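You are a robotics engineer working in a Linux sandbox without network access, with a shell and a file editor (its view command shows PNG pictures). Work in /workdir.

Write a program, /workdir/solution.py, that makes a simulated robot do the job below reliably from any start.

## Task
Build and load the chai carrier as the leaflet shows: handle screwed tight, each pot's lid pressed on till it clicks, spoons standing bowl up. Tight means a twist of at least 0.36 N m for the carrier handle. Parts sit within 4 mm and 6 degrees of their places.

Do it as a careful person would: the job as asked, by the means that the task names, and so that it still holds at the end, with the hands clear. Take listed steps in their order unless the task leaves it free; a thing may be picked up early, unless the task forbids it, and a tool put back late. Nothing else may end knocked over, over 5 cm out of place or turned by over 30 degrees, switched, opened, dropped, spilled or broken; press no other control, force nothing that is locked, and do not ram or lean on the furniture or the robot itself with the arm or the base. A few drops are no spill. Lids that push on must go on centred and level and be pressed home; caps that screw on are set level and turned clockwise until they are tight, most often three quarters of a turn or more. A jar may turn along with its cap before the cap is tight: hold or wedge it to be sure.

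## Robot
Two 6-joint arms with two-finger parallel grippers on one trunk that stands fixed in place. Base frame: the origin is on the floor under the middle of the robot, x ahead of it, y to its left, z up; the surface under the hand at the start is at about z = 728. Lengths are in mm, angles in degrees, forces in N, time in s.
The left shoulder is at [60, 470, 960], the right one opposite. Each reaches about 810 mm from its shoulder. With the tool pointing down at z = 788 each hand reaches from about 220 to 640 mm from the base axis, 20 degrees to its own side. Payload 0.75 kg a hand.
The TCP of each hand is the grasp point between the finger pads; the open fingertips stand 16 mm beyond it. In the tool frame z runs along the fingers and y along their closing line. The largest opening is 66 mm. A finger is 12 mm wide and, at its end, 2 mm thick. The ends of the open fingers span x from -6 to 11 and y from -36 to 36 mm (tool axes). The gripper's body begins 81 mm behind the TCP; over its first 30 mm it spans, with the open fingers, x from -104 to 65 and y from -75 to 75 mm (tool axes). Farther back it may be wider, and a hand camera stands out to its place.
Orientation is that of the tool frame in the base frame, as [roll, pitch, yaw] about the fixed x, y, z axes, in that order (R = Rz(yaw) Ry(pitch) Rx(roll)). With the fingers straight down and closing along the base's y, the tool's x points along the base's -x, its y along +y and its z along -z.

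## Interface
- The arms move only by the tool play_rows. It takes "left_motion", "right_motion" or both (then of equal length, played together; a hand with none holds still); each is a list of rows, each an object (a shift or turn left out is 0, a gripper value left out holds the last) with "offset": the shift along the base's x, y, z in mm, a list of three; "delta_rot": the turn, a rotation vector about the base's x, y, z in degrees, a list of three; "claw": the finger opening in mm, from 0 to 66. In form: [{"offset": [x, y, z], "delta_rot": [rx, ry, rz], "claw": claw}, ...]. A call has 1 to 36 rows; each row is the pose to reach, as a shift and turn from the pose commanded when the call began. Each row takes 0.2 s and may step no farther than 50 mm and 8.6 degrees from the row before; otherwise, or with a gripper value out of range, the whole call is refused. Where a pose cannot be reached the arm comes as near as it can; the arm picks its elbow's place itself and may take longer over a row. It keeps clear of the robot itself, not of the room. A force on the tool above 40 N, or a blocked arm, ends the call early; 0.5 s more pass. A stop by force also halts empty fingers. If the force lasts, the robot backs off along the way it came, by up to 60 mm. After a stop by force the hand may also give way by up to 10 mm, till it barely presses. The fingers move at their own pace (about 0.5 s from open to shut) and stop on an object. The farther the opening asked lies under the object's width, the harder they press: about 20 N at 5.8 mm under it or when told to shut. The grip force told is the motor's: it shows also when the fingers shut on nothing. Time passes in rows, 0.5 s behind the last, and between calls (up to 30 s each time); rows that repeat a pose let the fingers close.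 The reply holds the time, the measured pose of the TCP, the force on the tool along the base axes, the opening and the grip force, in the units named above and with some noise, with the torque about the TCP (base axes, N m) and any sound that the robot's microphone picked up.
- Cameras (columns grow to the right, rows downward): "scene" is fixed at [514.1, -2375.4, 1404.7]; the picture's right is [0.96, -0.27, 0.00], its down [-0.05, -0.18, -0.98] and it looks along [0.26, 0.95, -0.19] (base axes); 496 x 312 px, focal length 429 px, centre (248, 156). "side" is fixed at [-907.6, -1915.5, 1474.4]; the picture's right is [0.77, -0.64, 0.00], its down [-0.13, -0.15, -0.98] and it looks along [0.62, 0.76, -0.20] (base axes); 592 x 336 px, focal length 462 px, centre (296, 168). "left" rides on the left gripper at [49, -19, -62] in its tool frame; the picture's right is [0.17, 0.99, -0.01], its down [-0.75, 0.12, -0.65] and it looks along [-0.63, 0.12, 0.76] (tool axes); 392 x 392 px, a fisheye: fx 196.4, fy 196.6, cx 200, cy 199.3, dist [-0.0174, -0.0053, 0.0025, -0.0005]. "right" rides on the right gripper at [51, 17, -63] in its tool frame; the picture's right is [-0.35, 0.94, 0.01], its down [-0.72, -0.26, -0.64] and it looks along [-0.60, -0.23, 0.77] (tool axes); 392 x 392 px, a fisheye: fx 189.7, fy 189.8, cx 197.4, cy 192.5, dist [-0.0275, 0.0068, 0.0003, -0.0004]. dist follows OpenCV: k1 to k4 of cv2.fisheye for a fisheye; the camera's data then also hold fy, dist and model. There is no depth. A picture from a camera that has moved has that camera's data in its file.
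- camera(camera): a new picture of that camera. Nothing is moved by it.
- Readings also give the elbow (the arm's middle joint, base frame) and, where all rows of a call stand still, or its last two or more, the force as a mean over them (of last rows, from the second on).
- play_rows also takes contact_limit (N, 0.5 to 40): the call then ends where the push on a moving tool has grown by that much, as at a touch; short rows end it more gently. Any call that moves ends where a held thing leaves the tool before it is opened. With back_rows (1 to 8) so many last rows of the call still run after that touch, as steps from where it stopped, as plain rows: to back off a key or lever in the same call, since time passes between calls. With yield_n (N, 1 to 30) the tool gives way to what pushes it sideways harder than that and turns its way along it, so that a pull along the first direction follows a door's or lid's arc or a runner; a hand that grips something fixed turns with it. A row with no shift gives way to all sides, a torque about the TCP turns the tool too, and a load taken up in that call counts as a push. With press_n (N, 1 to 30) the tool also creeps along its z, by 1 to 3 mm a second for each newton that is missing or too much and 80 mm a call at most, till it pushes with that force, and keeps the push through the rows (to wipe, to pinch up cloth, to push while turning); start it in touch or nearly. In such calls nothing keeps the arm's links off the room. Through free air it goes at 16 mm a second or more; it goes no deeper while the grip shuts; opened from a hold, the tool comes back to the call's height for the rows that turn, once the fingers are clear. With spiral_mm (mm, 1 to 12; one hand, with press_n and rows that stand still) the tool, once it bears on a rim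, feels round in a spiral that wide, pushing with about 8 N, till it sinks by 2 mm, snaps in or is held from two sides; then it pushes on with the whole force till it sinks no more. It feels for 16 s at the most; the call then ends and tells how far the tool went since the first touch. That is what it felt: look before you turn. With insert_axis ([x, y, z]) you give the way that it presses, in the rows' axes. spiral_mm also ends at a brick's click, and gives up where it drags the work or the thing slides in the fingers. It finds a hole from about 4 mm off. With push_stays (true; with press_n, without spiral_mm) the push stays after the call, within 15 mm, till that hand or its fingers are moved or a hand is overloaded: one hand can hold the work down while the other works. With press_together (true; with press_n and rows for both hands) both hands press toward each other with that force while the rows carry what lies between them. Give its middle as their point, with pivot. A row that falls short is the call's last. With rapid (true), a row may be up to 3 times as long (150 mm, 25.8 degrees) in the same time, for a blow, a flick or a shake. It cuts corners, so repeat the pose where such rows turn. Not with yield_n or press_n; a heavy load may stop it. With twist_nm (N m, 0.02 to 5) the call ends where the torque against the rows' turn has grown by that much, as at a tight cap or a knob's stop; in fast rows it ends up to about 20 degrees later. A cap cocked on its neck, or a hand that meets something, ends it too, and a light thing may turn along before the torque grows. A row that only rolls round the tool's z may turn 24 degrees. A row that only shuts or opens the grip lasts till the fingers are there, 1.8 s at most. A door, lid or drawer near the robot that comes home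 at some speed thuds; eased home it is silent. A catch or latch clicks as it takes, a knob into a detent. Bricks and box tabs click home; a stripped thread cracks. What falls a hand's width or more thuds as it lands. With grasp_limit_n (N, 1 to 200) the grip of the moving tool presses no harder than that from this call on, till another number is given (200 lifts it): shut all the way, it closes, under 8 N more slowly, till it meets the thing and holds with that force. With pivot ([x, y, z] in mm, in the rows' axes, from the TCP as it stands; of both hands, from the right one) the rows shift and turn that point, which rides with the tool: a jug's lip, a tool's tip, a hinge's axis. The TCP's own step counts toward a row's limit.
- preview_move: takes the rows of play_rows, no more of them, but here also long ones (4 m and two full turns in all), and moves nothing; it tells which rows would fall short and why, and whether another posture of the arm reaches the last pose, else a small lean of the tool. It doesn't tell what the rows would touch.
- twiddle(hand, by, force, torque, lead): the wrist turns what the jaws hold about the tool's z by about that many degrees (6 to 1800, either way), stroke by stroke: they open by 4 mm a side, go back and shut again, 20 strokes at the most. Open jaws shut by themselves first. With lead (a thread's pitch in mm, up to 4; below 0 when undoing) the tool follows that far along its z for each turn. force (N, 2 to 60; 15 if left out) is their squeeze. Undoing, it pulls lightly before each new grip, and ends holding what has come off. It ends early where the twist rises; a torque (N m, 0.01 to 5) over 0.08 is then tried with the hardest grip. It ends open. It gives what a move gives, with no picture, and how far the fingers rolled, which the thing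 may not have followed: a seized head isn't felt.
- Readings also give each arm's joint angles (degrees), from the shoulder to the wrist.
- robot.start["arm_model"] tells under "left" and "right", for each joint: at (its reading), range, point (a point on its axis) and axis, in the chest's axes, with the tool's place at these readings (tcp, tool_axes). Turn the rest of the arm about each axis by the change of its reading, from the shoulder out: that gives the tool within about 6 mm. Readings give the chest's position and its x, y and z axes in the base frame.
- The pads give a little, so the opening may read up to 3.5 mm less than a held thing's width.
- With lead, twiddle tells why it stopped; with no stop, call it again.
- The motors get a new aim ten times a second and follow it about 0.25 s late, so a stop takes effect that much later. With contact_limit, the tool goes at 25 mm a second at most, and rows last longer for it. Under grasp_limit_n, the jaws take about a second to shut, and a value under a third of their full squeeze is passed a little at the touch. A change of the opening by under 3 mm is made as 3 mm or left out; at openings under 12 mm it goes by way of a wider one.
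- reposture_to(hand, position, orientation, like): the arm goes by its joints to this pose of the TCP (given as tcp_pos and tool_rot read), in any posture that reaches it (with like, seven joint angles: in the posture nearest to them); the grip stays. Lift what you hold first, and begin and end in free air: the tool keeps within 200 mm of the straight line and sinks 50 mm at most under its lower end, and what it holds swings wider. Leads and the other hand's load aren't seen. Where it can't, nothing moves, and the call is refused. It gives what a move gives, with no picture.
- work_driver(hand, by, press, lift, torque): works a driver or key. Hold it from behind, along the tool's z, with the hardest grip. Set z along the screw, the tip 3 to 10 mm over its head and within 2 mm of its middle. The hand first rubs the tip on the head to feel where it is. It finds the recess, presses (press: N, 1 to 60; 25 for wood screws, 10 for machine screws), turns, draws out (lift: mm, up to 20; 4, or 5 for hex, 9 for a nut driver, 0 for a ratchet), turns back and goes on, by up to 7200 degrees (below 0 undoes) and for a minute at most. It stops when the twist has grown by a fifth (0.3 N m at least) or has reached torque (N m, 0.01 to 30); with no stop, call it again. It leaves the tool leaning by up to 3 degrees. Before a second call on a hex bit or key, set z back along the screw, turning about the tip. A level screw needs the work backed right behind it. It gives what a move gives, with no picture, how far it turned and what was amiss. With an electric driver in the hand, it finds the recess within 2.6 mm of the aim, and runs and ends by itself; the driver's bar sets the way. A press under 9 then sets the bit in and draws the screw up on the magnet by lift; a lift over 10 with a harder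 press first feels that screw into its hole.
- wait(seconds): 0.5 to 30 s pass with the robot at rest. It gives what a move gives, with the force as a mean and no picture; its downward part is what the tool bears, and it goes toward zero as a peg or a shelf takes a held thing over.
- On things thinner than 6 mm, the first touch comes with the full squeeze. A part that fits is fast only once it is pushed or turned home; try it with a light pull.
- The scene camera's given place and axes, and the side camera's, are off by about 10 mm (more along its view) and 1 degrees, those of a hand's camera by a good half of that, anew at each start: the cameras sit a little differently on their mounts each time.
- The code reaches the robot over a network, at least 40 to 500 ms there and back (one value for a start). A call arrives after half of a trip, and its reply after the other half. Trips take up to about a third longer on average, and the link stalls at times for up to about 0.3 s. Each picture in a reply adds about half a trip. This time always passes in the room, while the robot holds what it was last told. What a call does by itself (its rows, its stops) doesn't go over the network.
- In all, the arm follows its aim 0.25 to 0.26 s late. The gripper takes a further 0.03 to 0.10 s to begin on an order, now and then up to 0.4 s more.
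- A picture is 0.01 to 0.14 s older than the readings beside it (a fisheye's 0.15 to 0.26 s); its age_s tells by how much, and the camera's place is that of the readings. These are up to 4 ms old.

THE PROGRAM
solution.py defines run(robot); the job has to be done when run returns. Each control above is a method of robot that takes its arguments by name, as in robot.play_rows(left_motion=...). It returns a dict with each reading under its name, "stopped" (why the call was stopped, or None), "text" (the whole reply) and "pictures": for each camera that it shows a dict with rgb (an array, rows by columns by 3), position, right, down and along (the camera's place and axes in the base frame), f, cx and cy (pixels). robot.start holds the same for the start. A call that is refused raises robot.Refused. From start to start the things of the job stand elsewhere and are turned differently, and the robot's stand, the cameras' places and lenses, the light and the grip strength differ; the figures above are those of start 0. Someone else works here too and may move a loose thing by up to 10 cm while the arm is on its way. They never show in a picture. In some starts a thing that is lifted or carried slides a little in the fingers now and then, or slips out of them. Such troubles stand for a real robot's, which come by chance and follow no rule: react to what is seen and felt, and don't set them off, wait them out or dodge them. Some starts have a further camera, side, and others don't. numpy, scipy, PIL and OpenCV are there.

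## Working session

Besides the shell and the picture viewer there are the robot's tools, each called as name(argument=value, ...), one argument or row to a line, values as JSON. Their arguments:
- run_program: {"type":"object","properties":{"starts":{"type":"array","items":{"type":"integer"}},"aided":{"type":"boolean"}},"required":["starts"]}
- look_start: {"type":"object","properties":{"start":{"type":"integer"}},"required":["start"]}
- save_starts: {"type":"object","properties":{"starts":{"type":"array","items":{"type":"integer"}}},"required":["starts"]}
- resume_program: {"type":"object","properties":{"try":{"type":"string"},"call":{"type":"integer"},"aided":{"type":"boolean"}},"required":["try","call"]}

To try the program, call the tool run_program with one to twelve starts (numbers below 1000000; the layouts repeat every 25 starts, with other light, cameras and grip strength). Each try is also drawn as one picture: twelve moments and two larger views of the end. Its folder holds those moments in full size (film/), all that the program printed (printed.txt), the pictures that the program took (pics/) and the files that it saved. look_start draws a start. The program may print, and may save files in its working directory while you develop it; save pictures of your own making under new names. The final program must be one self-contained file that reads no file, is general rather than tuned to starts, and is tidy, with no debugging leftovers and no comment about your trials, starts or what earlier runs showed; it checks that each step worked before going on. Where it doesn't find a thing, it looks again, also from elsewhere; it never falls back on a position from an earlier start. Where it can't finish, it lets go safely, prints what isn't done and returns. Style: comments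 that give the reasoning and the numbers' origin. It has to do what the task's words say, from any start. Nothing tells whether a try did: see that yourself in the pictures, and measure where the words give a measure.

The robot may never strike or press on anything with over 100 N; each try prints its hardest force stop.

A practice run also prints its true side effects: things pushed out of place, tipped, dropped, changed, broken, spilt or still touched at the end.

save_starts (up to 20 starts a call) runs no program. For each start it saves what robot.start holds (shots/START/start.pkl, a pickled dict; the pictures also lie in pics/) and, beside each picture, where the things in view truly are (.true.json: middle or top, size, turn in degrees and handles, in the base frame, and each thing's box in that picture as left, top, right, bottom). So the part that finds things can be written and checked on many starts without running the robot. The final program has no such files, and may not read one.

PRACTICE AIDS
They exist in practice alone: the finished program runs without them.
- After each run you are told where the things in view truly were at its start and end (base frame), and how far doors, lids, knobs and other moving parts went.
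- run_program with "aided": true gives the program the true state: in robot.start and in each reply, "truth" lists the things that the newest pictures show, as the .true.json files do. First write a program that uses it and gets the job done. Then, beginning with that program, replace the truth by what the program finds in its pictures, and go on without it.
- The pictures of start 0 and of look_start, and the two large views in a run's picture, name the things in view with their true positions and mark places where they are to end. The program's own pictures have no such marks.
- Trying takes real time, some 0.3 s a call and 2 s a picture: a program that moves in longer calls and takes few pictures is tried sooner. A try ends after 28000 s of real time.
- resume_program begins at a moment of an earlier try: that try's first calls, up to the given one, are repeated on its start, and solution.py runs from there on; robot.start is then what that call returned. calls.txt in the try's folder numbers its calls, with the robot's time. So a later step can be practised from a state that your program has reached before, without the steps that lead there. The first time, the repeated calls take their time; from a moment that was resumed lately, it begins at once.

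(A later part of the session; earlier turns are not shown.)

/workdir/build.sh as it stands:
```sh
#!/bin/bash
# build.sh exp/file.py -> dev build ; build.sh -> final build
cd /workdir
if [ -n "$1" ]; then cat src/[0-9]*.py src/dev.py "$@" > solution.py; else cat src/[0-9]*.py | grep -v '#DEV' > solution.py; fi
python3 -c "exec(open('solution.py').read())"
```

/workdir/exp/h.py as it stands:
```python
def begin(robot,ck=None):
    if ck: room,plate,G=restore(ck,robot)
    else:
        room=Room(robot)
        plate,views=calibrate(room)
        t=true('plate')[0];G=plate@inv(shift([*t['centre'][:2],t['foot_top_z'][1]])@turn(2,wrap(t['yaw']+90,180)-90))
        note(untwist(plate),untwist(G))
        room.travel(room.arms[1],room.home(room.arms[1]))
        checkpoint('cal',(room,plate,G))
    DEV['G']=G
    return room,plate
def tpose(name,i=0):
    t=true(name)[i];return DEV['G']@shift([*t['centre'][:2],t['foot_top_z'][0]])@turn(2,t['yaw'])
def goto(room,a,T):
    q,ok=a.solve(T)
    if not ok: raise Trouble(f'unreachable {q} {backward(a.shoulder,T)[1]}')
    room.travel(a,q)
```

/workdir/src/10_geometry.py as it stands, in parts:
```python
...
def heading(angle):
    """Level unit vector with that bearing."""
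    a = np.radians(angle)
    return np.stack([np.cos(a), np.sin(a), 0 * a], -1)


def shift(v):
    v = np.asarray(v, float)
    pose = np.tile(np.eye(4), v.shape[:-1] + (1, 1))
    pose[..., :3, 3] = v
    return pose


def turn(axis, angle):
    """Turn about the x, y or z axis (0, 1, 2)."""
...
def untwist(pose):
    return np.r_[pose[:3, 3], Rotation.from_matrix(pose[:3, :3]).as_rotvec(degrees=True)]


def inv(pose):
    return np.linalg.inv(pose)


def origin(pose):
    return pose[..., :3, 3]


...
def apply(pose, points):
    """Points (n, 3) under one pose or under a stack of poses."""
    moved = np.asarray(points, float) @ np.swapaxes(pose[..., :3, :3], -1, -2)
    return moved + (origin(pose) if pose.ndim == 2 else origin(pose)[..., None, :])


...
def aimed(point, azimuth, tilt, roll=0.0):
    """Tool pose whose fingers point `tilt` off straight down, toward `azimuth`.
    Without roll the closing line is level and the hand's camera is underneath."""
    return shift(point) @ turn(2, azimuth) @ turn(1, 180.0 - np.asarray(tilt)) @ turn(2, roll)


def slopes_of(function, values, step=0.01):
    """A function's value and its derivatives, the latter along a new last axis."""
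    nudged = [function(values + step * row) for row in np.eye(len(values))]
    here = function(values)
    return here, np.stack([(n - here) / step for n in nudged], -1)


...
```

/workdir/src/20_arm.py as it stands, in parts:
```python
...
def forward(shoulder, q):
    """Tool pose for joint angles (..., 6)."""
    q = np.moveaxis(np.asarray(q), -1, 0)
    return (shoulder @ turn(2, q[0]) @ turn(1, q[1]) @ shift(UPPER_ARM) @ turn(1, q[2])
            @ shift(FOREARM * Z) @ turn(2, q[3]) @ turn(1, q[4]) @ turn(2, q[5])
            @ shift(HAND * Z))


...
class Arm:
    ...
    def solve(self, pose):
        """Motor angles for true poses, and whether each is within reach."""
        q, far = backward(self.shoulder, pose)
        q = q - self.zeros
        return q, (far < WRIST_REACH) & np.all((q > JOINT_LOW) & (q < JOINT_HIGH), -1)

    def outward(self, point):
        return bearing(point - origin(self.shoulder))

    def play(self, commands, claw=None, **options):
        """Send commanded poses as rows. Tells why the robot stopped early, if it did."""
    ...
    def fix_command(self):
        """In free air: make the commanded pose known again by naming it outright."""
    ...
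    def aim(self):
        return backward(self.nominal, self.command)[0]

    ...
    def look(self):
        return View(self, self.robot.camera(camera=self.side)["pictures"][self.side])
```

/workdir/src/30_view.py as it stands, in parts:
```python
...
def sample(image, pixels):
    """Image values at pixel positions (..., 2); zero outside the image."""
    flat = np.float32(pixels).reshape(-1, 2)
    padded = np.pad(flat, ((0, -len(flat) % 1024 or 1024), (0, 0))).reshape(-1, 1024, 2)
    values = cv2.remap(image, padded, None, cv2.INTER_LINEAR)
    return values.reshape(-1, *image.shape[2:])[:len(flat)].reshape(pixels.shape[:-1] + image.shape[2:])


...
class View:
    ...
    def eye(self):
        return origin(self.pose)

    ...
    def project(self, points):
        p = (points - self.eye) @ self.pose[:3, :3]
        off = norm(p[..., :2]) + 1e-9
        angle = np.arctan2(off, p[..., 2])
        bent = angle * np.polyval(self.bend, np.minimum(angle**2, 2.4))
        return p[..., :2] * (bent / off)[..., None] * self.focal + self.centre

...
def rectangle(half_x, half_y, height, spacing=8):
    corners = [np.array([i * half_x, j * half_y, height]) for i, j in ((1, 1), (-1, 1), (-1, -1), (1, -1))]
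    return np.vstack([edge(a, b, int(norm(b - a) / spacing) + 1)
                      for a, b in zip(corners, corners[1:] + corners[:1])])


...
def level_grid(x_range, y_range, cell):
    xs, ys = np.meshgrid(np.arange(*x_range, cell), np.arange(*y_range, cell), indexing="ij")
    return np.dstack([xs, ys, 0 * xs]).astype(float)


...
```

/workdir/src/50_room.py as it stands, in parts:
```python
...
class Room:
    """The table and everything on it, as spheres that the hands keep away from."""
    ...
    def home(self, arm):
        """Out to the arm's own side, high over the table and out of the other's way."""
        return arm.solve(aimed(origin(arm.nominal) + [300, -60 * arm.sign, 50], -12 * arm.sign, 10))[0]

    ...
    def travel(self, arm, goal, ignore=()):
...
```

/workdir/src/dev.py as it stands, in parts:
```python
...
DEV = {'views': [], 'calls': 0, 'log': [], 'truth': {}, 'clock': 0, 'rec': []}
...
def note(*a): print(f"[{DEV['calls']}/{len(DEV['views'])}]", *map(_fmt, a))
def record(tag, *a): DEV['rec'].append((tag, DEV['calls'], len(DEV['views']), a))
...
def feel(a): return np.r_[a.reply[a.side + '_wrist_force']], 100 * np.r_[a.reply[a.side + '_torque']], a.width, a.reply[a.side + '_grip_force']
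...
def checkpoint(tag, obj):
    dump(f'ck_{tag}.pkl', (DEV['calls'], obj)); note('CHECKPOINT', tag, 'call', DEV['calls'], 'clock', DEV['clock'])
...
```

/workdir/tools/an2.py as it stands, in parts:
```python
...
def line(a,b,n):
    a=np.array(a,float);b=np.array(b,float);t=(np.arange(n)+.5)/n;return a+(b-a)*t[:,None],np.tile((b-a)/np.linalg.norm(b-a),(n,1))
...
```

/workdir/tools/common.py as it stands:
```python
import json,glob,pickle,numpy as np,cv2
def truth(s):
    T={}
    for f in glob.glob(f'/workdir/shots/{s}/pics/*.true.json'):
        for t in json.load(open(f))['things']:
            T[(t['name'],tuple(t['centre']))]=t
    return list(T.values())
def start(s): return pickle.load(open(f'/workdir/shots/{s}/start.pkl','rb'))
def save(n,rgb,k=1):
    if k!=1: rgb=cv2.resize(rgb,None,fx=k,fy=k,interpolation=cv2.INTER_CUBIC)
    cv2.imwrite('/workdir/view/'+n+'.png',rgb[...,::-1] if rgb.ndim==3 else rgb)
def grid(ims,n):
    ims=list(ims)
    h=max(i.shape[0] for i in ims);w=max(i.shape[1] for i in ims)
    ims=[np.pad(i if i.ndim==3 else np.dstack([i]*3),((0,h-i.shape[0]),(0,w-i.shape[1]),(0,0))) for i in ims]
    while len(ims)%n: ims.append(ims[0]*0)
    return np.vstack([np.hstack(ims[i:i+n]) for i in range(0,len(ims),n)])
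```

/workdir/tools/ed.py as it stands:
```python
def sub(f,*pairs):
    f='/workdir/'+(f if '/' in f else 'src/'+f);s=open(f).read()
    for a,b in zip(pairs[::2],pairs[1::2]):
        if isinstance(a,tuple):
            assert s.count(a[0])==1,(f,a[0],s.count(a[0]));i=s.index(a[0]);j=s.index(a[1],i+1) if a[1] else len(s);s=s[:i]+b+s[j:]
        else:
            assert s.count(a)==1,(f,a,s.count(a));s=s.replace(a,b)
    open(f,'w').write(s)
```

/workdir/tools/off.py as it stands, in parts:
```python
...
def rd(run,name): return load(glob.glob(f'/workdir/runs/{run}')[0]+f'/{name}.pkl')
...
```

View /workdir/view/a.png

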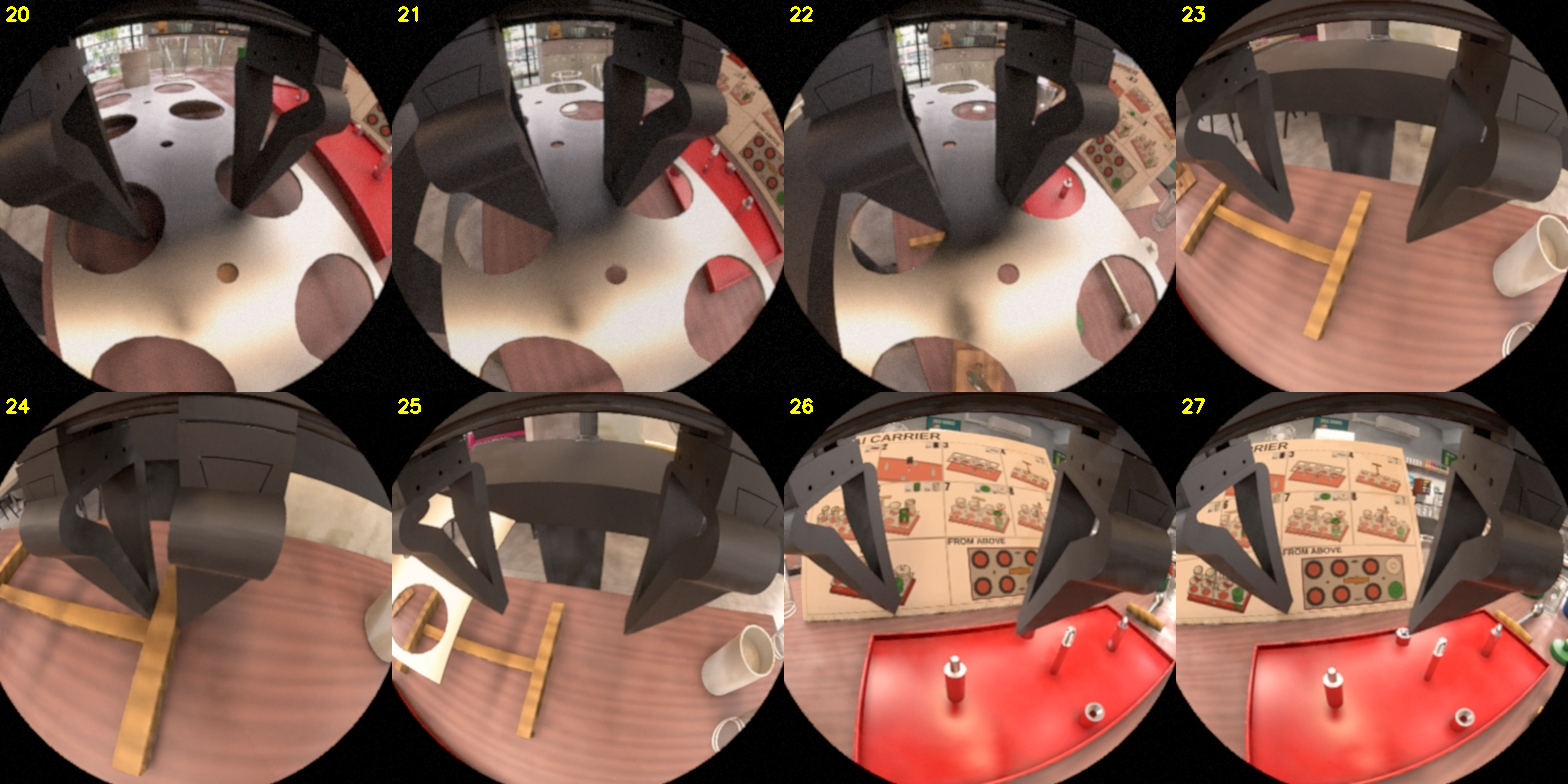

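```bash
cd /workdir/tools; cat > t3.py <<'E'
from off import *
log=rd('008_start0','log')
for l in log[66:90]:
    r=l[3];print(l[0],l[1],r.get('clock'),[(t['centre'],t['tilt'],t['foot_top_z']) for t in r['truth'] if 'plate' in t['name']],r.get('right_gripper_width'),r.get('right_grip_force'))
print(log[80][3]['text'])
E
python3 t3.py
```

```text
67 play_rows 142.3 [([337.0, -2.0, 784.0], 1, [780.0, 788.0])] 25.2 20.2
68 play_rows 144.6 [([338.0, -1.0, 824.0], 1, [821.0, 827.0])] 25.2 20.1
69 camera None [([338.0, -1.0, 824.0], 1, [821.0, 827.0])] None None
70 wait 156.3 [([338.0, -1.0, 824.0], 1, [821.0, 828.0])] 25.2 19.7
71 play_rows 159.4 [([340.0, -118.0, 902.0], 1, [899.0, 905.0])] 25.2 20.2
72 camera None [([340.0, -118.0, 902.0], 1, [899.0, 905.0])] None None
73 play_rows 165.1 [([340.0, -118.0, 902.0], 1, [899.0, 905.0])] 25.2 20.5
74 play_rows 169.4 [([337.0, -124.0, 896.0], 5, [879.0, 913.0])] 25.6 19.8
75 camera None [([337.0, -124.0, 896.0], 5, [879.0, 913.0])] None None
76 play_rows 173.0 [([337.0, -125.0, 882.0], 25, [807.0, 956.0])] 25.4 20.5
77 play_rows 174.8 [([337.0, -125.0, 882.0], 25, [807.0, 956.0])] 25.4 19.8
78 play_rows 177.0 [([337.0, -126.0, 881.0], 25, [807.0, 956.0])] 25.4 19.8
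79 camera None [([337.0, -126.0, 881.0], 25, [806.0, 956.0])] None None
80 play_rows 179.2 [([337.0, -125.0, 881.0], 25, [806.0, 957.0])] 25.4 20.2
81 play_rows 180.9 [([337.0, -125.0, 881.0], 25, [806.0, 957.0])] 25.4 20.0
82 play_rows 182.9 [([337.0, -126.0, 881.0], 25, [806.0, 957.0])] 25.4 19.4
83 camera None [([337.0, -126.0, 881.0], 25, [806.0, 957.0])] None None
84 play_rows 188.5 [([337.0, -126.0, 881.0], 25, [806.0, 957.0])] 25.4 20.5
85 play_rows 192.8 [([337.0, -126.0, 881.0], 25, [805.0, 957.0])] 25.4 19.6
86 play_rows 196.2 [([338.0, -3.0, 774.0], 16, [728.0, 819.0])] 25.1 20.2
87 play_rows 198.9 [([339.0, 1.0, 748.0], 1, [742.0, 753.0])] 24.8 19.6
88 play_rows 200.6 [([339.0, 1.0, 746.0], 0, [744.0, 747.0])] 49.8 0.0
89 play_rows 202.6 [([339.0, 1.0, 746.0], 0, [744.0, 747.0])] 49.8 0.0
90 play_rows 207.0 [([339.0, 1.0, 746.0], 0, [744.0, 747.0])] 49.8 0.0
clock: 180.9
left_tcp_pos: [332.9, 84.7, 752.8]
left_tool_rot: [177.7, 1.2, 4.9]
left_wrist_force: [-7.4, 10.8, 6.4]
left_mean force: [-6.73, 10.78, 5.18]
left_torque: [-0.2, -0.21, -0.05]
left_gripper_width: 65.8
left_grip_force: 0.1
left_joint angles: [53.8, 40.7, 0.0, 90.2, 2.9, 47.8, -123.2]
left_elbow: [202.0, 276.0, 1148.9]
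right_tcp_pos: [342.5, -174.1, 903.5]
right_tool_rot: [179.8, -1.5, -91.8]
right_wrist_force: [7.6, 7.6, -4.7]
right_mean force: [7.42, 7.23, -4.79]
right_torque: [-0.39, 0.2, 0.07]
right_gripper_width: 25.4
right_grip_force: 20.0
right_joint angles: [46.7, 16.4, 0.0, 98.7, -1.0, 66.1, -41.1]
right_elbow: [157.0, -367.1, 1230.9]
left joints allow a turn about the tool's z of: [50.0, -290.0]
chest position: [-0.3, 0.1, 960.0]
chest axes: [[1.0, 0.0, 0.0], [0.0, 1.0, 0.0], [0.0, 0.0, 1.0]]
```

```bash
cd /workdir/tools; cat > t3.py <<'E'
from off import *
ims=[]
for s in range(25):
    k=.3;im=np.full((230,330,3),255,np.uint8);P=lambda p:(int((530-p[1])*k),int((860-p[0])*k))
    for y in(470,-470):
        for r in(580,700,765): cv2.circle(im,P((60,y)),int(r*k),(200,200,255),1)
    T=truth(s);o=[s]
    for t in T:
        n=t['name'];c=t['centre'];M=shift(c)@turn(2,t['yaw'])
        if 'base' in n or 'plate' in n:
            cv2.polylines(im,[np.array([P(p) for p in apply(M,[[165,77,0],[-165,77,0],[-165,-77,0],[165,-77,0]])])],True,(255,0,0) if 'base' in n else (90,90,90));o+=[n[-5:],c[:2],t['yaw']]
        elif 'handle' in n:
            cv2.line(im,*[P(p) for p in apply(M,[[40,0,0],[-40,0,0]])],(200,120,0),2);cv2.circle(im,P(c),int(71*k),(200,120,0));o+=['H',c,t['yaw'],t['tilt']]
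        else: cv2.circle(im,P(c),int(t['size'][0]/2*k),(0,160,0) if 'green' in n else (0,0,0) if 'sleeve' in n else (255,0,255) if 'spoon' in n else (0,150,255) if 'glass' in n else (150,150,150),-1 if 'pot' in n and 'lid' not in n else 1)
    print(*[np.int32(x) if isinstance(x,list) else x for x in o],len(T))
    cv2.putText(im,str(s),(3,15),0,.5,(0,0,0));cv2.rectangle(im,(0,0),(329,229),(0,0,0));ims.append(im)
save('a',grid(ims,5))
V=rd('008_start0','views');g=level_grid((200,480),(-160,220),1)
save('b',grid([sample(V[i].rgb,V[i].project(g+742*Z))[::-1,::-1] for i in (23,24,25)],3))
E
python3 t3.py
```

```text
0  base [554  19] -101.0 plate [339   1] 92.0 H [ 530 -258  740] 180.0 91 16
1  base [566 -40] -84.0 plate [379 -43] 92.0 H [ 347 -403  740] 73.0 91 16
2  base [549 136] -90.0 plate [348 142] -78.0 H [ 352 -120  745] -57.0 94 16
3  base [553  61] -95.0 plate [371  29] 88.0 H [ 276 -210  810] -129.0 0 16
4  base [549   4] -84.0 plate [374 -25] 94.0 H [ 484 -330  745] 3.0 91 16
5  base [625 115] -91.0 plate [451 146] 87.0 H [359 -74 743] -56.0 91 16
6  base [534  23] -91.0 plate [352 -33] 92.0 H [ 458 -346  746] 11.0 91 16
7  base [ 487 -118] 81.0 plate [312 -82] -98.0 H [ 272 -380  735] -12.0 94 16
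8  base [542 -37] -89.0 plate [361 -62] 95.0 H [ 453 -337  744] -39.0 90 16
9  base [550 -30] -94.0 plate [360   3] 98.0 H [ 315 -440  735] -116.0 91 16
10  base [538 106] -79.0 plate [350  88] -77.0 H [ 450 -223  746] 136.0 91 16
11  base [561  24] -92.0 plate [384  39] 85.0 H [ 315 -246  739] 138.0 91 16
12  base [555   8] -80.0 plate [360  -7] 99.0 H [ 545 -282  732] 121.0 91 16
13  base [610  28] -88.0 plate [410  35] 93.0 H [ 325 -259  746] 159.0 89 16
14  base [567   1] -63.0 plate [375 -47] -70.0 H [ 396 -466  733] -114.0 91 16
15  base [512  19] -81.0 plate [339  -1] -81.0 H [ 427 -346  732] 134.0 91 16
16  base [544 133] -86.0 plate [330  95] 94.0 H [ 386 -283  734] -67.0 91 16
17  base [556  44] -93.0 plate [372  23] -88.0 H [ 589 -228  745] 31.0 91 16
18  base [598 -67] -85.0 plate [ 391 -104] 96.0 H [ 561 -308  737] -118.0 91 16
19  base [569 105] -95.0 plate [369 122] -93.0 H [ 542 -268  740] 152.0 89 16
20  base [592 -99] -91.0 plate [ 405 -137] -94.0 H [ 383 -388  733] -39.0 94 16
21  base [588 -49] -100.0 plate [395 -22] 64.0 H [ 431 -380  728] 87.0 91 16
22  base [602 -69] -89.0 plate [424 -87] 94.0 H [ 429 -382  729] -25.0 91 16
23  base [ 564 -111] -87.0 plate [ 383 -107] 89.0 H [ 288 -349  728] 144.0 84 16
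24  base [574 -21] -92.0 plate [375 -39] 92.0 H [ 427 -274  738] 80.0 94 16
```

View /workdir/view/a.png

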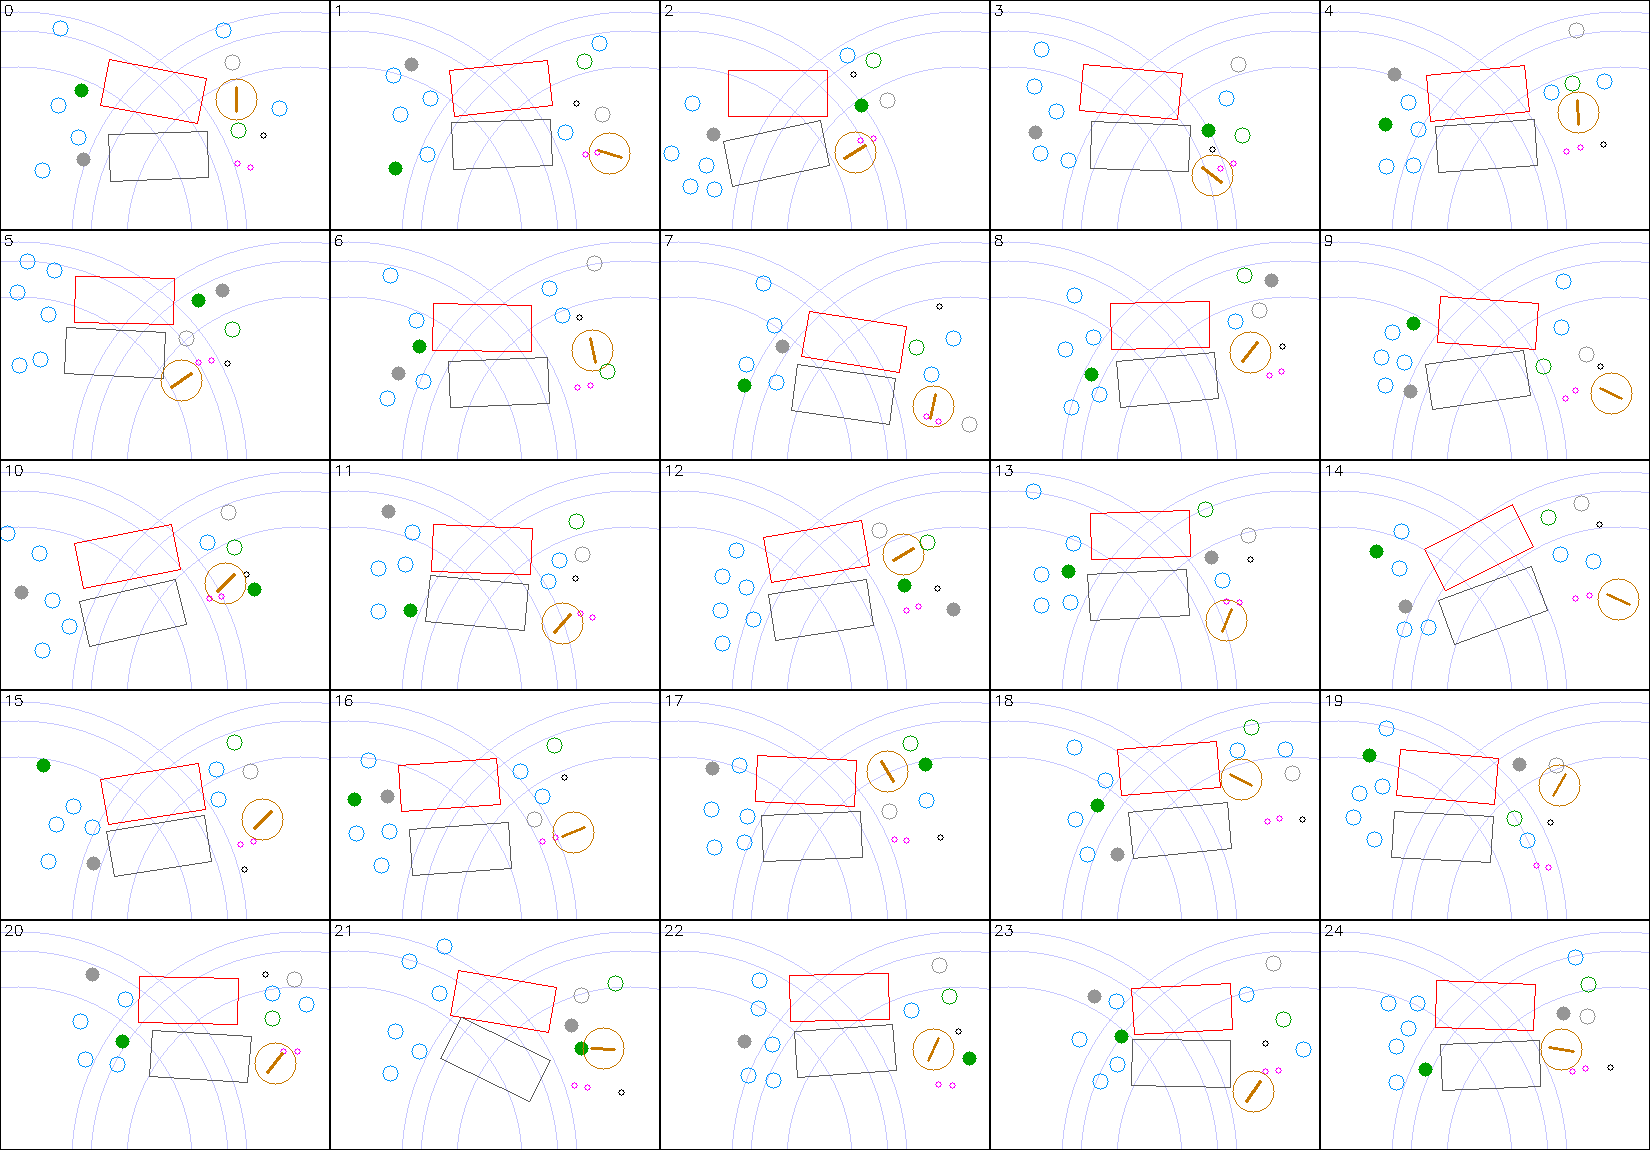

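View /workdir/view/b.png

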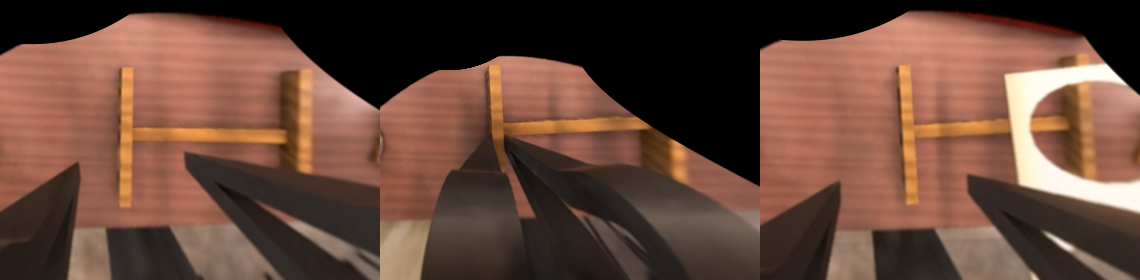

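```bash
cd /workdir; cat > exp/e3.py <<'E'
def survey_views(room,plate):
    views=[]
    for arm in room.arms[::-1]:
        for ahead,aside,tilt in ((170,70,25),(330,250,30),(330,370,25),(170,390,15),(160,260,15),(20,240,10),(10,390,10)):
            target=origin(plate)*[1,1,0]+[ahead,aside*arm.sign,room.table]
            out=arm.outward(target)
            tilts=tilt+np.arange(0,40,3.)
            pts=target+200*Z-heading(out)*(200*np.tan(np.radians(tilts+5)))[:,None]
            q,ok=arm.solve(aimed(pts,out,tilts))
            if ok.any():
                room.travel(arm,q[ok][0]);views.append(arm.look())
        room.travel(arm,room.home(arm))
    return views
def experiment(robot):
    note(time.time()%10000)
    room,plate=begin(robot);L,R=room.arms
    V=survey_views(room,plate)
    checkpoint('sur',(room,plate,DEV['G']))
    for a in room.arms:
        for r,tilt,daz,roll in((300,0,0,0),(420,20,60,60),(560,0,0,-90),(660,30,0,0),(740,55,-20,0)):
            az=-25*a.sign
            p=origin(a.shoulder)*[1,1,0]+r*heading(az*(1 if r<600 else .3))+(room.table+200)*Z
            q,ok=a.solve(aimed(p,a.outward(p)+daz,tilt,roll))
            if not ok: continue
            room.travel(a,q);c=a.aim();out=[]
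            for d0,d1 in((0,-3),(-3,1)):
                a.play(forward(a.nominal,[c+d for d in list(np.linspace(d0,d1,6))[1:]+[d1]]));out.append(a.q-a.aim())
                record('trail',a.side,a.q.copy(),a.aim(),np.sign(d1-d0),feel(a))
            print(a.side,a.q.round(),(100*(out[0]+out[1])/2).round(),(100*(out[0]-out[1])/2).round())
        room.travel(a,room.home(a))
    note(time.time()%10000,DEV['clock'])
E
./build.sh exp/h.py exp/e3.py
```

```text
(no output)
```

run_program(
  starts=[0,5,23],
  aided=true,
)

```text
start 0: the program ran to its end; ended at 250 s after 112 calls; force stops 0; side effects: none; picture: runs/009_start0/film.png
truly, at the start (base frame, mm): carrier base middle [554.0, 19.0, 756.0], turned -101.0 degrees; spacer sleeve middle [410.0, -347.0, 745.0], turned -123.0 degrees; ring plate middle [339.0, 1.0, 746.0], turned 92.0 degrees; cutting glass middle [497.0, -400.0, 771.0], turned -138.0 degrees; cutting glass middle [292.0, 387.0, 771.0], turned -138.0 degrees; cutting glass middle [403.0, 269.0, 771.0], turned 19.0 degrees; cutting glass middle [507.0, 334.0, 771.0], turned -68.0 degrees; cutting glass middle [764.0, 327.0, 771.0], turned -46.0 degrees; cutting glass middle [758.0, -216.0, 771.0], turned 13.0 degrees; white sugar pot middle [330.0, 253.0, 763.0], turned 76.0 degrees; green fennel pot middle [559.0, 260.0, 763.0], turned -41.0 degrees; stirring spoon middle [315.0, -263.0, 794.0], turned 116.0 degrees; stirring spoon middle [301.0, -306.0, 794.0], turned 159.0 degrees; carrier handle middle [530.0, -258.0, 740.0], turned 180.0 degrees; white pot lid middle [653.0, -245.0, 742.0], turned -159.0 degrees; green pot lid middle [425.0, -264.0, 742.0], turned -17.0 degrees
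truly, at the end (base frame, mm): carrier base middle [554.0, 19.0, 756.0], turned -101.0 degrees; spacer sleeve middle [410.0, -347.0, 745.0], turned -123.0 degrees; ring plate middle [339.0, 1.0, 746.0], turned 92.0 degrees; cutting glass middle [497.0, -400.0, 771.0], turned -138.0 degrees; cutting glass middle [292.0, 387.0, 771.0], turned -138.0 degrees; cutting glass middle [403.0, 269.0, 771.0], turned 19.0 degrees; cutting glass middle [507.0, 334.0, 771.0], turned -68.0 degrees; cutting glass middle [764.0, 327.0, 771.0], turned -46.0 degrees; cutting glass middle [758.0, -216.0, 771.0], turned 13.0 degrees; white sugar pot middle [330.0, 253.0, 763.0], turned 76.0 degrees; green fennel pot middle [559.0, 260.0, 763.0], turned -41.0 degrees; stirring spoon middle [315.0, -263.0, 794.0], turned 116.0 degrees; stirring spoon middle [301.0, -306.0, 794.0], turned 159.0 degrees; carrier handle middle [530.0, -258.0, 740.0], turned 180.0 degrees; white pot lid middle [653.0, -245.0, 742.0], turned -159.0 degrees; green pot lid middle [425.0, -264.0, 742.0], turned -17.0 degrees

start 5: the program ran to its end; ended at 216 s after 111 calls; force stops 0; side effects: none; picture: runs/009_start5/film.png
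truly, at the start (base frame, mm): carrier base middle [625.0, 115.0, 759.0], turned -91.0 degrees; spacer sleeve middle [414.0, -228.0, 748.0], turned -162.0 degrees; ring plate middle [451.0, 146.0, 748.0], turned 87.0 degrees; cutting glass middle [427.0, 396.0, 773.0], turned 30.0 degrees; cutting glass middle [410.0, 466.0, 773.0], turned 129.0 degrees; cutting glass middle [577.0, 368.0, 773.0], turned 77.0 degrees; cutting glass middle [653.0, 472.0, 773.0], turned 93.0 degrees; cutting glass middle [726.0, 347.0, 773.0], turned 100.0 degrees; cutting glass middle [755.0, 438.0, 773.0], turned 152.0 degrees; white sugar pot middle [660.0, -212.0, 766.0], turned -89.0 degrees; green fennel pot middle [626.0, -130.0, 766.0], turned 31.0 degrees; stirring spoon middle [417.0, -132.0, 797.0], turned -79.0 degrees; stirring spoon middle [426.0, -175.0, 797.0], turned -158.0 degrees; carrier handle middle [359.0, -74.0, 743.0], turned -56.0 degrees; white pot lid middle [500.0, -91.0, 744.0], turned 85.0 degrees; green pot lid middle [527.0, -245.0, 744.0], turned 142.0 degrees
truly, at the end (base frame, mm): carrier base middle [625.0, 115.0, 759.0], turned -91.0 degrees; spacer sleeve middle [414.0, -228.0, 748.0], turned -162.0 degrees; ring plate middle [451.0, 146.0, 748.0], turned 87.0 degrees; cutting glass middle [427.0, 396.0, 773.0], turned 30.0 degrees; cutting glass middle [410.0, 466.0, 773.0], turned 129.0 degrees; cutting glass middle [577.0, 368.0, 773.0], turned 77.0 degrees; cutting glass middle [653.0, 472.0, 773.0], turned 93.0 degrees; cutting glass middle [726.0, 347.0, 773.0], turned 100.0 degrees; cutting glass middle [755.0, 438.0, 773.0], turned 152.0 degrees; white sugar pot middle [660.0, -212.0, 766.0], turned -89.0 degrees; green fennel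 pot middle [626.0, -130.0, 766.0], turned 31.0 degrees; stirring spoon middle [417.0, -132.0, 797.0], turned -79.0 degrees; stirring spoon middle [426.0, -175.0, 797.0], turned -158.0 degrees; carrier handle middle [359.0, -74.0, 743.0], turned -56.0 degrees; white pot lid middle [500.0, -91.0, 744.0], turned 85.0 degrees; green pot lid middle [527.0, -245.0, 744.0], turned 142.0 degrees

start 23: the program ran to its end; ended at 205 s after 111 calls; force stops 0; side effects: none; picture: runs/009_start23/film.png
truly, at the start (base frame, mm): carrier base middle [564.0, -111.0, 749.0], turned -87.0 degrees; spacer sleeve middle [448.0, -389.0, 738.0], turned -103.0 degrees; ring plate middle [383.0, -107.0, 739.0], turned 89.0 degrees; cutting glass middle [377.0, 104.0, 764.0], turned 78.0 degrees; cutting glass middle [321.0, 161.0, 764.0], turned -96.0 degrees; cutting glass middle [590.0, 107.0, 764.0], turned -9.0 degrees; cutting glass middle [461.0, 231.0, 764.0], turned 89.0 degrees; cutting glass middle [612.0, -325.0, 764.0], turned 0.0 degrees; cutting glass middle [428.0, -514.0, 764.0], turned -65.0 degrees; white sugar pot middle [606.0, 183.0, 756.0], turned 63.0 degrees; green fennel pot middle [473.0, 92.0, 756.0], turned 87.0 degrees; stirring spoon middle [354.0, -387.0, 787.0], turned -7.0 degrees; stirring spoon middle [357.0, -433.0, 787.0], turned 166.0 degrees; carrier handle middle [288.0, -349.0, 728.0], turned 144.0 degrees; white pot lid middle [715.0, -415.0, 735.0], turned 117.0 degrees; green pot lid middle [530.0, -448.0, 735.0], turned -40.0 degrees
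truly, at the end (base frame, mm): carrier base middle [564.0, -111.0, 749.0], turned -87.0 degrees; spacer sleeve middle [448.0, -389.0, 738.0], turned -103.0 degrees; ring plate middle [383.0, -107.0, 739.0], turned 89.0 degrees; cutting glass middle [377.0, 104.0, 764.0], turned 78.0 degrees; cutting glass middle [321.0, 161.0, 764.0], turned -96.0 degrees; cutting glass middle [590.0, 107.0, 764.0], turned -9.0 degrees; cutting glass middle [461.0, 231.0, 764.0], turned 89.0 degrees; cutting glass middle [612.0, -325.0, 764.0], turned 0.0 degrees; cutting glass middle [428.0, -514.0, 764.0], turned -65.0 degrees; white sugar pot middle [606.0, 183.0, 756.0], turned 63.0 degrees; green fennel pot middle [473.0, 92.0, 756.0], turned 87.0 degrees; stirring spoon middle [354.0, -387.0, 787.0], turned -7.0 degrees; stirring spoon middle [357.0, -433.0, 787.0], turned 166.0 degrees; carrier handle middle [288.0, -349.0, 728.0], turned 144.0 degrees; white pot lid middle [715.0, -415.0, 735.0], turned 117.0 degrees; green pot lid middle [530.0, -448.0, 735.0], turned -40.0 degrees
```

```bash
cd /workdir; cat runs/009*/printed.txt | cut -c1-200 | grep -v '^ *$'
```

```text
[0/0] 5401.04
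[46/20] calibration misfit [1.6 2.1 2.2 1.4 1.7 1.2 2.4 1.7 2.8 2.8 1.7 1.4 2.1 1.3 1.8 1.8 3.1 2.2 1.1 2.9]
[46/20] [337.1   4.7 745.3   0.    0.  -87.1] [-1.8 -1.4 -1.7  0.   0.   0.9]
[47/20] CHECKPOINT cal call 47 clock 111.1
[77/34] CHECKPOINT sur call 77 clock 158.3
left [-24.  -4. 123.  -2.  62.   2.] [ -4.  92.  23.  -2.   3. -13.] [ 14. 101.  36.  26.  27.   2.]
left [-33.  13. 103.  19.  59. -17.] [ -2. 122.  25. -21.  12.  -1.] [ 12.  96.  52.  25.  13. -15.]
left [-23.  48.  42.  -2.  91. -89.] [  0. 172.   9.  -9.   2. -12.] [ 19. 151. -11.  21.  55.   6.]
left [-6. 48. 48. -2. 56.  1.] [ -4. 172.  35.  16.  20. -12.] [ 16. 136.  18.  15.  29.  12.]
left [ -1.  61.  33. -35.  40.  43.] [ -2. 200. -21.  49.  33. -74.] [ 26. 121.  44. -11.  34.  26.]
right [ 26.  -4. 123.   0.  64.   5.] [ 5. 76. 22.  3. 15. -6.] [17. 89. 29. 18. 54. 19.]
right [ 17.  12. 103.  22.  61. -14.] [  8. 103.  35. -46.   3.  23.] [ 16. 105.  42.  15.  32.   9.]
right [ 25.  48.  42.   0.  93. -85.] [ -2. 154.  35.   0.   2.  12.] [ 16. 134.  21.  21.  39.  12.]
right [ 8. 48. 48.  0. 58.  5.] [ -9. 155.  35.  10.  -6.  -9.] [ 14. 133.   2.  23.  36.  -1.]
right [ 13.  61.  33. -33.  42.  47.] [ -8. 185.  21.  20.  21.  -4.] [ 21. 112.  61. -38.  -7.  63.]
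[112/34] 5574.6 250.1
real 174 cpu 10
[0/0] 5401.34
[1/0]    robot says {'head pan, tilt': [-11.0, 51.7]}
[2/0]    robot says {'head pan, tilt': [-11.0, 51.7]}
[3/0]    robot says {'head pan, tilt': [-11.0, 51.7]}
[4/0]    robot says {'head pan, tilt': [-11.0, 51.7]}
[6/1]    robot says {'head pan, tilt': [-11.0, 51.7]}
[8/2]    robot says {'head pan, tilt': [-11.0, 51.7]}
[10/3]    robot says {'head pan, tilt': [-11.0, 51.7]}
[12/4]    robot says {'head pan, tilt': [-11.0, 51.7]}
[14/5]    robot says {'head pan, tilt': [-11.0, 51.7]}
[16/6]    robot says {'head pan, tilt': [-11.0, 51.7]}
[18/7]    robot says {'head pan, tilt': [-11.0, 51.7]}
[20/8]    robot says {'head pan, tilt': [-11.0, 51.7]}
[22/9]    robot says {'head pan, tilt': [-11.0, 51.7]}
[24/10]    robot says {'head pan, tilt': [-11.0, 51.7]}
[25/10]    robot says {'head pan, tilt': [-11.0, 51.7]}
[27/11]    robot says {'head pan, tilt': [-11.0, 51.7]}
[29/12]    robot says {'head pan, tilt': [-11.0, 51.7]}
[31/13]    robot says {'head pan, tilt': [-11.0, 51.7]}
[32/13]    robot says {'head pan, tilt': [-11.0, 51.7]}
[34/14]    robot says {'head pan, tilt': [-11.0, 51.7]}
[36/15]    robot says {'head pan, tilt': [-11.0, 51.7]}
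[38/16]    robot says {'head pan, tilt': [-11.0, 51.7]}
[40/17]    robot says {'head pan, tilt': [-11.0, 51.7]}
[42/18]    robot says {'head pan, tilt': [-11.0, 51.7]}
[44/19]    robot says {'head pan, tilt': [-11.0, 51.7]}
[45/20] calibration misfit [1.7 2.4 4.  4.1 2.8 1.1 2.6 1.7 3.1 2.4 0.8 2.1 9.8 1.4 1.9 1.8 2.7 1.7 2.5 3.5]
[45/20] [ 379.7 -108.4  738.1   -0.    -0.   -91.7] [-1.9  3.5 -1.9  0.   0.  -0.7]
[46/20]    robot says {'head pan, tilt': [-11.0, 51.7]}
[46/20] CHECKPOINT cal call 46 clock 89.9
[47/20]    robot says {'head pan, tilt': [-11.0, 51.7]}
[49/21]    robot says {'head pan, tilt': [-11.0, 51.7]}
[51/22]    robot says {'head pan, tilt': [-11.0, 51.7]}
[53/23]    robot says {'head pan, tilt': [-11.0, 51.7]}
[55/24]    robot says {'head pan, tilt': [-11.0, 51.7]}
[57/25]    robot says {'head pan, tilt': [-11.0, 51.7]}
[59/26]    robot says {'head pan, tilt': [-11.0, 51.7]}
[61/27]    robot says {'head pan, tilt': [-11.0, 51.7]}
[62/27]    robot says {'head pan, tilt': [-11.0, 51.7]}
[64/28]    robot says {'head pan, tilt': [-11.0, 51.7]}
[66/29]    robot says {'head pan, tilt': [-11.0, 51.7]}
[68/30]    robot says {'head pan, tilt': [-11.0, 51.7]}
[70/31]    robot says {'head pan, tilt': [-11.0, 51.7]}
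[72/32]    robot says {'head pan, tilt': [-11.0, 51.7]}
[74/33]    robot says {'head pan, tilt': [-11.0, 51.7]}
[76/34]    robot says {'head pan, tilt': [-11.0, 51.7]}
[76/34] CHECKPOINT sur call 76 clock 126.2
[77/34]    robot says {'head pan, tilt': [-11.0, 51.7]}
[78/34]    robot says {'head pan, tilt': [-11.0, 51.7]}
[79/34]    robot says {'head pan, tilt': [-11.0, 51.7]}
left [-24.  -4. 124.   1.  63.  -1.] [-19.  91.  30.  17.  12. -23.] [  3.  82.  35.  31.  18. -22.]
[80/34]    robot says {'head pan, tilt': [-11.0, 51.7]}
[81/34]    robot says {'head pan, tilt': [-11.0, 51.7]}
[82/34]    robot says {'head pan, tilt': [-11.0, 51.7]}
left [-32.  13. 105.  23.  60. -20.] [ 1. 98. 53. -8.  8. -4.] [ 16. 101.  36.  19.  21.  13.]
[83/34]    robot says {'head pan, tilt': [-11.0, 51.7]}
[84/34]    robot says {'head pan, tilt': [-11.0, 51.7]}
[85/34]    robot says {'head pan, tilt': [-11.0, 51.7]}
left [-23.  48.  43.   1.  92. -91.] [  2. 166.  19.   3.   9.   5.] [  2. 113.  62.  17.  13.  -4.]
[86/34]    robot says {'head pan, tilt': [-11.0, 51.7]}
[87/34]    robot says {'head pan, tilt': [-11.0, 51.7]}
[88/34]    robot says {'head pan, tilt': [-11.0, 51.7]}
left [-6. 49. 49.  1. 56. -1.] [-12. 174.  17.   3.  16. -15.] [ 15. 126.  24.  12.  35.   7.]
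[89/34]    robot says {'head pan, tilt': [-11.0, 51.7]}
[90/34]    robot says {'head pan, tilt': [-11.0, 51.7]}
[91/34]    robot says {'head pan, tilt': [-11.0, 51.7]}
left [ -1.  60.  36. -34.  39.  43.] [-14. 105. 199. -27. -77.  69.] [  7. 120.  66. -18.   8.  44.]
[92/34]    robot says {'head pan, tilt': [-11.0, 51.7]}
[93/34]    robot says {'head pan, tilt': [-11.0, 51.7]}
[94/34]    robot says {'head pan, tilt': [-11.0, 51.7]}
[95/34]    robot says {'head pan, tilt': [-11.0, 51.7]}
[96/34]    robot says {'head pan, tilt': [-11.0, 51.7]}
right [ 26.  -4. 124.   0.  60.  -2.] [-12.  85.  58.   8. -12. -18.] [ 5. 87. 28. 13. 39.  0.]
[97/34]    robot says {'head pan, tilt': [-11.0, 51.7]}
[98/34]    robot says {'head pan, tilt': [-11.0, 51.7]}
[99/34]    robot says {'head pan, tilt': [-11.0, 51.7]}
right [ 17.  13. 103.  22.  58. -22.] [  5. 113.  47. -15. -10.   6.] [15. 96. 64. 16.  8. 15.]
[100/34]    robot says {'head pan, tilt': [-11.0, 51.7]}
[101/34]    robot says {'head pan, tilt': [-11.0, 51.7]}
[102/34]    robot says {'head pan, tilt': [-11.0, 51.7]}
right [ 27.  48.  44.  -0.  89. -92.] [  1. 123. 117.  -8. -52.   7.] [ 11. 132.  40.  17.  27.  14.]
[103/34]    robot says {'head pan, tilt': [-11.0, 51.7]}
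[104/34]    robot says {'head pan, tilt': [-11.0, 51.7]}
[105/34]    robot says {'head pan, tilt': [-11.0, 51.7]}
[106/34]    robot says {'head pan, tilt': [-11.0, 51.7]}
right [ 8. 48. 49. -0. 54. -2.] [-17. 181.  11.  15.   8. -39.] [ 18. 163. -45.  -4.  55.  21.]
[107/34]    robot says {'head pan, tilt': [-11.0, 51.7]}
[108/34]    robot says {'head pan, tilt': [-11.0, 51.7]}
[109/34]    robot says {'head pan, tilt': [-11.0, 51.7]}
right [ 14.  60.  35. -35.  38.  42.] [-20. 138.  88. -11. -28.  42.] [ 25. 124.  41.  19.   9.  10.]
[110/34]    robot says {'head pan, tilt': [-11.0, 51.7]}
[111/34]    robot says {'head pan, tilt': [-11.0, 51.7]}
[111/34] 5549.77 205.3
real 148 cpu 10
[0/0] 5400.69
[45/20] calibration misfit [6.1 3.2 4.4 3.5 4.1 2.5 3.6 2.1 2.3 5.3 1.9 1.2 2.3 1.9 1.4 2.  0.7 1.3 1.8 1.7]
[45/20] [449.  144.2 748.4  -0.   -0.  -92.6] [-0.8 -5.2 -1.6  0.   0.   0.4]
[46/20] CHECKPOINT cal call 46 clock 93.7
[76/34] CHECKPOINT sur call 76 clock 135.0
left [-25.  -5. 124.   2.  62.  -2.] [ -8.  89.  26. -13.   9.  -0.] [10. 85. 48. 22.  1.  5.]
left [-33.  12. 104.  24.  58. -20.] [ 13. 120.  45. -25. -24.  17.] [ 8. 89. 52. 28. 21. -6.]
left [-24.  48.  43.   2.  91. -91.] [  7. 162.  82.  -7. -13.   7.] [  8. 116.  19.  23.  -7. -10.]
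left [-7. 48. 49.  2. 55. -1.] [ -6. 148. 100.  14. -39.  -7.] [ 21. 139.  21.   5.  23.  17.]
left [ -1.  60.  34. -31.  38.  41.] [-19. 183.  75.  31.  -6. -20.] [ 16. 146.  29.  15.  31.  23.]
right [ 25.  -5. 124.   4.  63.  -4.] [-26.  85.  23.  -3.  14. -18.] [  8.  96.  21.  35.  50. -16.]
right [ 16.  12. 104.  26.  59. -23.] [ -3.  91.  64. -11. -23.  -5.] [14. 99. 48. 20. 17. 11.]
right [ 25.  48.  42.   5.  92. -95.] [  5. 176.  28.  -6.  17.  11.] [ 23. 134.  29.   1.  39.  32.]
right [ 7. 47. 49.  4. 56. -5.] [ -8. 153.  92.  -3. -29. -13.] [ 23. 170.  -4.  25.  29.  25.]
right [ 13.  60.  34. -29.  40.  38.] [  7. 176.  82.  -6.   0.  36.] [ 14. 133.  29.  15.   6.   5.]
[111/34] 5553.37 215.9
real 153 cpu 10
```

```bash
cd /workdir/tools; python3 -c "
from ed import sub
sub('dev.py',\"'chest', \",\"'chest', 'head', \")"; cat > t3.py <<'E'
from off import *
def jac(q):
    T=forward(np.eye(4),q)
    def f(v):
        U=forward(np.eye(4),v);return np.r_[(origin(U)-origin(T))/1000,np.radians(untwist(U@inv(T))[3:])]
    return slopes_of(f,q)[1]*180/np.pi
if __name__=='__main__':
  for s in (0,23):
    R=[r[3] for r in rd(f'009_start{s}','rec') if r[0]=='trail']
    for side,q,aim,sg,(F,M,_,_) in R[:10]:
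        tau=jac(q).T@np.r_[F,M/100];print(int(sg),q.round(),(100*(q-aim)).round(),tau)
E
python3 t3.py
```

```text
-1 [-28.  -6. 120.  -6.  59.  -2.] [ 10. 193.  58.  24.  30. -11.] [ 0.16  1.78  0.81  0.22 -0.1   0.05]
1 [-24.  -4. 123.  -2.  62.   2.] [-18.  -9. -13. -29. -24. -15.] [-0.28 -1.6  -1.85 -0.36 -0.57 -0.08]
-1 [-36.  11. 100.  16.  55. -22.] [ 10. 218.  76.   4.  25. -16.] [ 0.59  3.5   3.1  -0.04  0.83  0.07]
1 [-33.  13. 103.  19.  59. -17.] [-14.  26. -27. -46.  -1.  14.] [-0.26 -1.82 -1.49  0.03 -0.46 -0.05]
-1 [-27.  47.  38.  -6.  88. -93.] [ 19. 323.  -2.  12.  56.  -7.] [ 0.67  0.61 -1.91  0.28 -2.53  0.04]
1 [-23.  48.  42.  -2.  91. -89.] [-19.  21.  20. -29. -53. -18.] [-0.06 -2.67 -2.02 -0.15 -0.79 -0.04]
-1 [-10.  47.  44.  -6.  53.  -3.] [ 12. 308.  53.  31.  49.   0.] [0.09 3.94 1.96 0.2  0.38 0.08]
1 [-6. 48. 48. -2. 56.  1.] [-20.  36.  17.   2. -10. -24.] [-0.22 -3.16 -2.69 -0.21 -1.21 -0.08]
-1 [ -4.  60.  30. -39.  36.  40.] [ 23. 321.  22.  38.  67. -48.] [0.05 3.84 2.71 0.51 1.09 0.06]
1 [ -1.  61.  33. -35.  40.  43.] [-28.  79. -65.  60.  -1. -99.] [-0.28 -3.05 -2.01 -0.47 -0.75 -0.1 ]
-1 [-28.  -6. 121.  -2.  59.  -6.] [-16. 173.  65.  47.  31. -45.] [0.2  1.6  1.   0.23 0.08 0.07]
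1 [-24.  -4. 124.   1.  63.  -1.] [-22.   9.  -5. -14.  -6.  -1.] [-0.1  -0.64 -0.27 -0.19 -0.07 -0.06]
-1 [-36.  11. 101.  19.  56. -24.] [ 17. 199.  89.  11.  29.   9.] [0.45 2.35 1.44 0.04 0.28 0.07]
1 [-32.  13. 105.  23.  60. -20.] [-15.  -3.  17. -26. -13. -17.] [-0.04 -1.56 -1.15  0.13 -0.15 -0.02]
-1 [-27.  46.  41.  -3.  88. -95.] [  4. 279.  81.  20.  22.   1.] [ 0.45  0.9  -1.06  0.26 -1.63  0.03]
1 [-23.  48.  43.   1.  92. -91.] [ -0.  53. -42. -14.  -3.  10.] [-0.27 -1.76 -1.25 -0.2  -0.5   0.01]
-1 [-10.  47.  45.  -3.  53.  -5.] [  3. 300.  40.  15.  51.  -8.] [ 0.21  2.28  0.19  0.18 -0.61  0.09]
1 [-6. 49. 49.  1. 56. -1.] [-27.  47.  -7.  -9. -19. -22.] [-0.12 -1.91 -1.39 -0.13 -0.65 -0.07]
-1 [ -4.  58.  33. -38.  35.  40.] [ -7. 225. 265. -45. -69. 113.] [0.45 3.96 2.26 0.51 0.48 0.1 ]
1 [ -1.  60.  36. -34.  39.  43.] [-21. -15. 134.  -8. -84.  25.] [ 0.06 -2.39 -1.74 -0.17 -0.76  0.03]
```

```bash
cd /workdir; cat > exp/e4.py <<'E'
def experiment(robot):
    room=Room(robot);L,R=room.arms;L.fix_command()
    for p,tilt in(([400,100,920],0),([540,30,920],35)):
        p=np.array(p,float);room.travel(L,L.solve(aimed(p,L.outward(p),tilt))[0])
        for j,step,n in((0,.05,14),(2,.12,14),(1,-.25,14)):
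            c=L.aim();q0=L.q.copy();out=[]
            for k in list(range(1,n))+[n-1]*2+list(range(n-2,-1,-1)):
                L.play([forward(L.nominal,c+np.eye(6)[j]*step*k)]);out.append(L.q-q0);record('r',j,L.aim(),L.q.copy(),feel(L))
            out=np.int32((np.array(out)*100).round())
            print('joint',j,step,q0-c)
            for i in (0,1,2,4): print(i,*out[:,i])
E
./build.sh exp/h.py exp/e4.py
```

```text
(no output)
```

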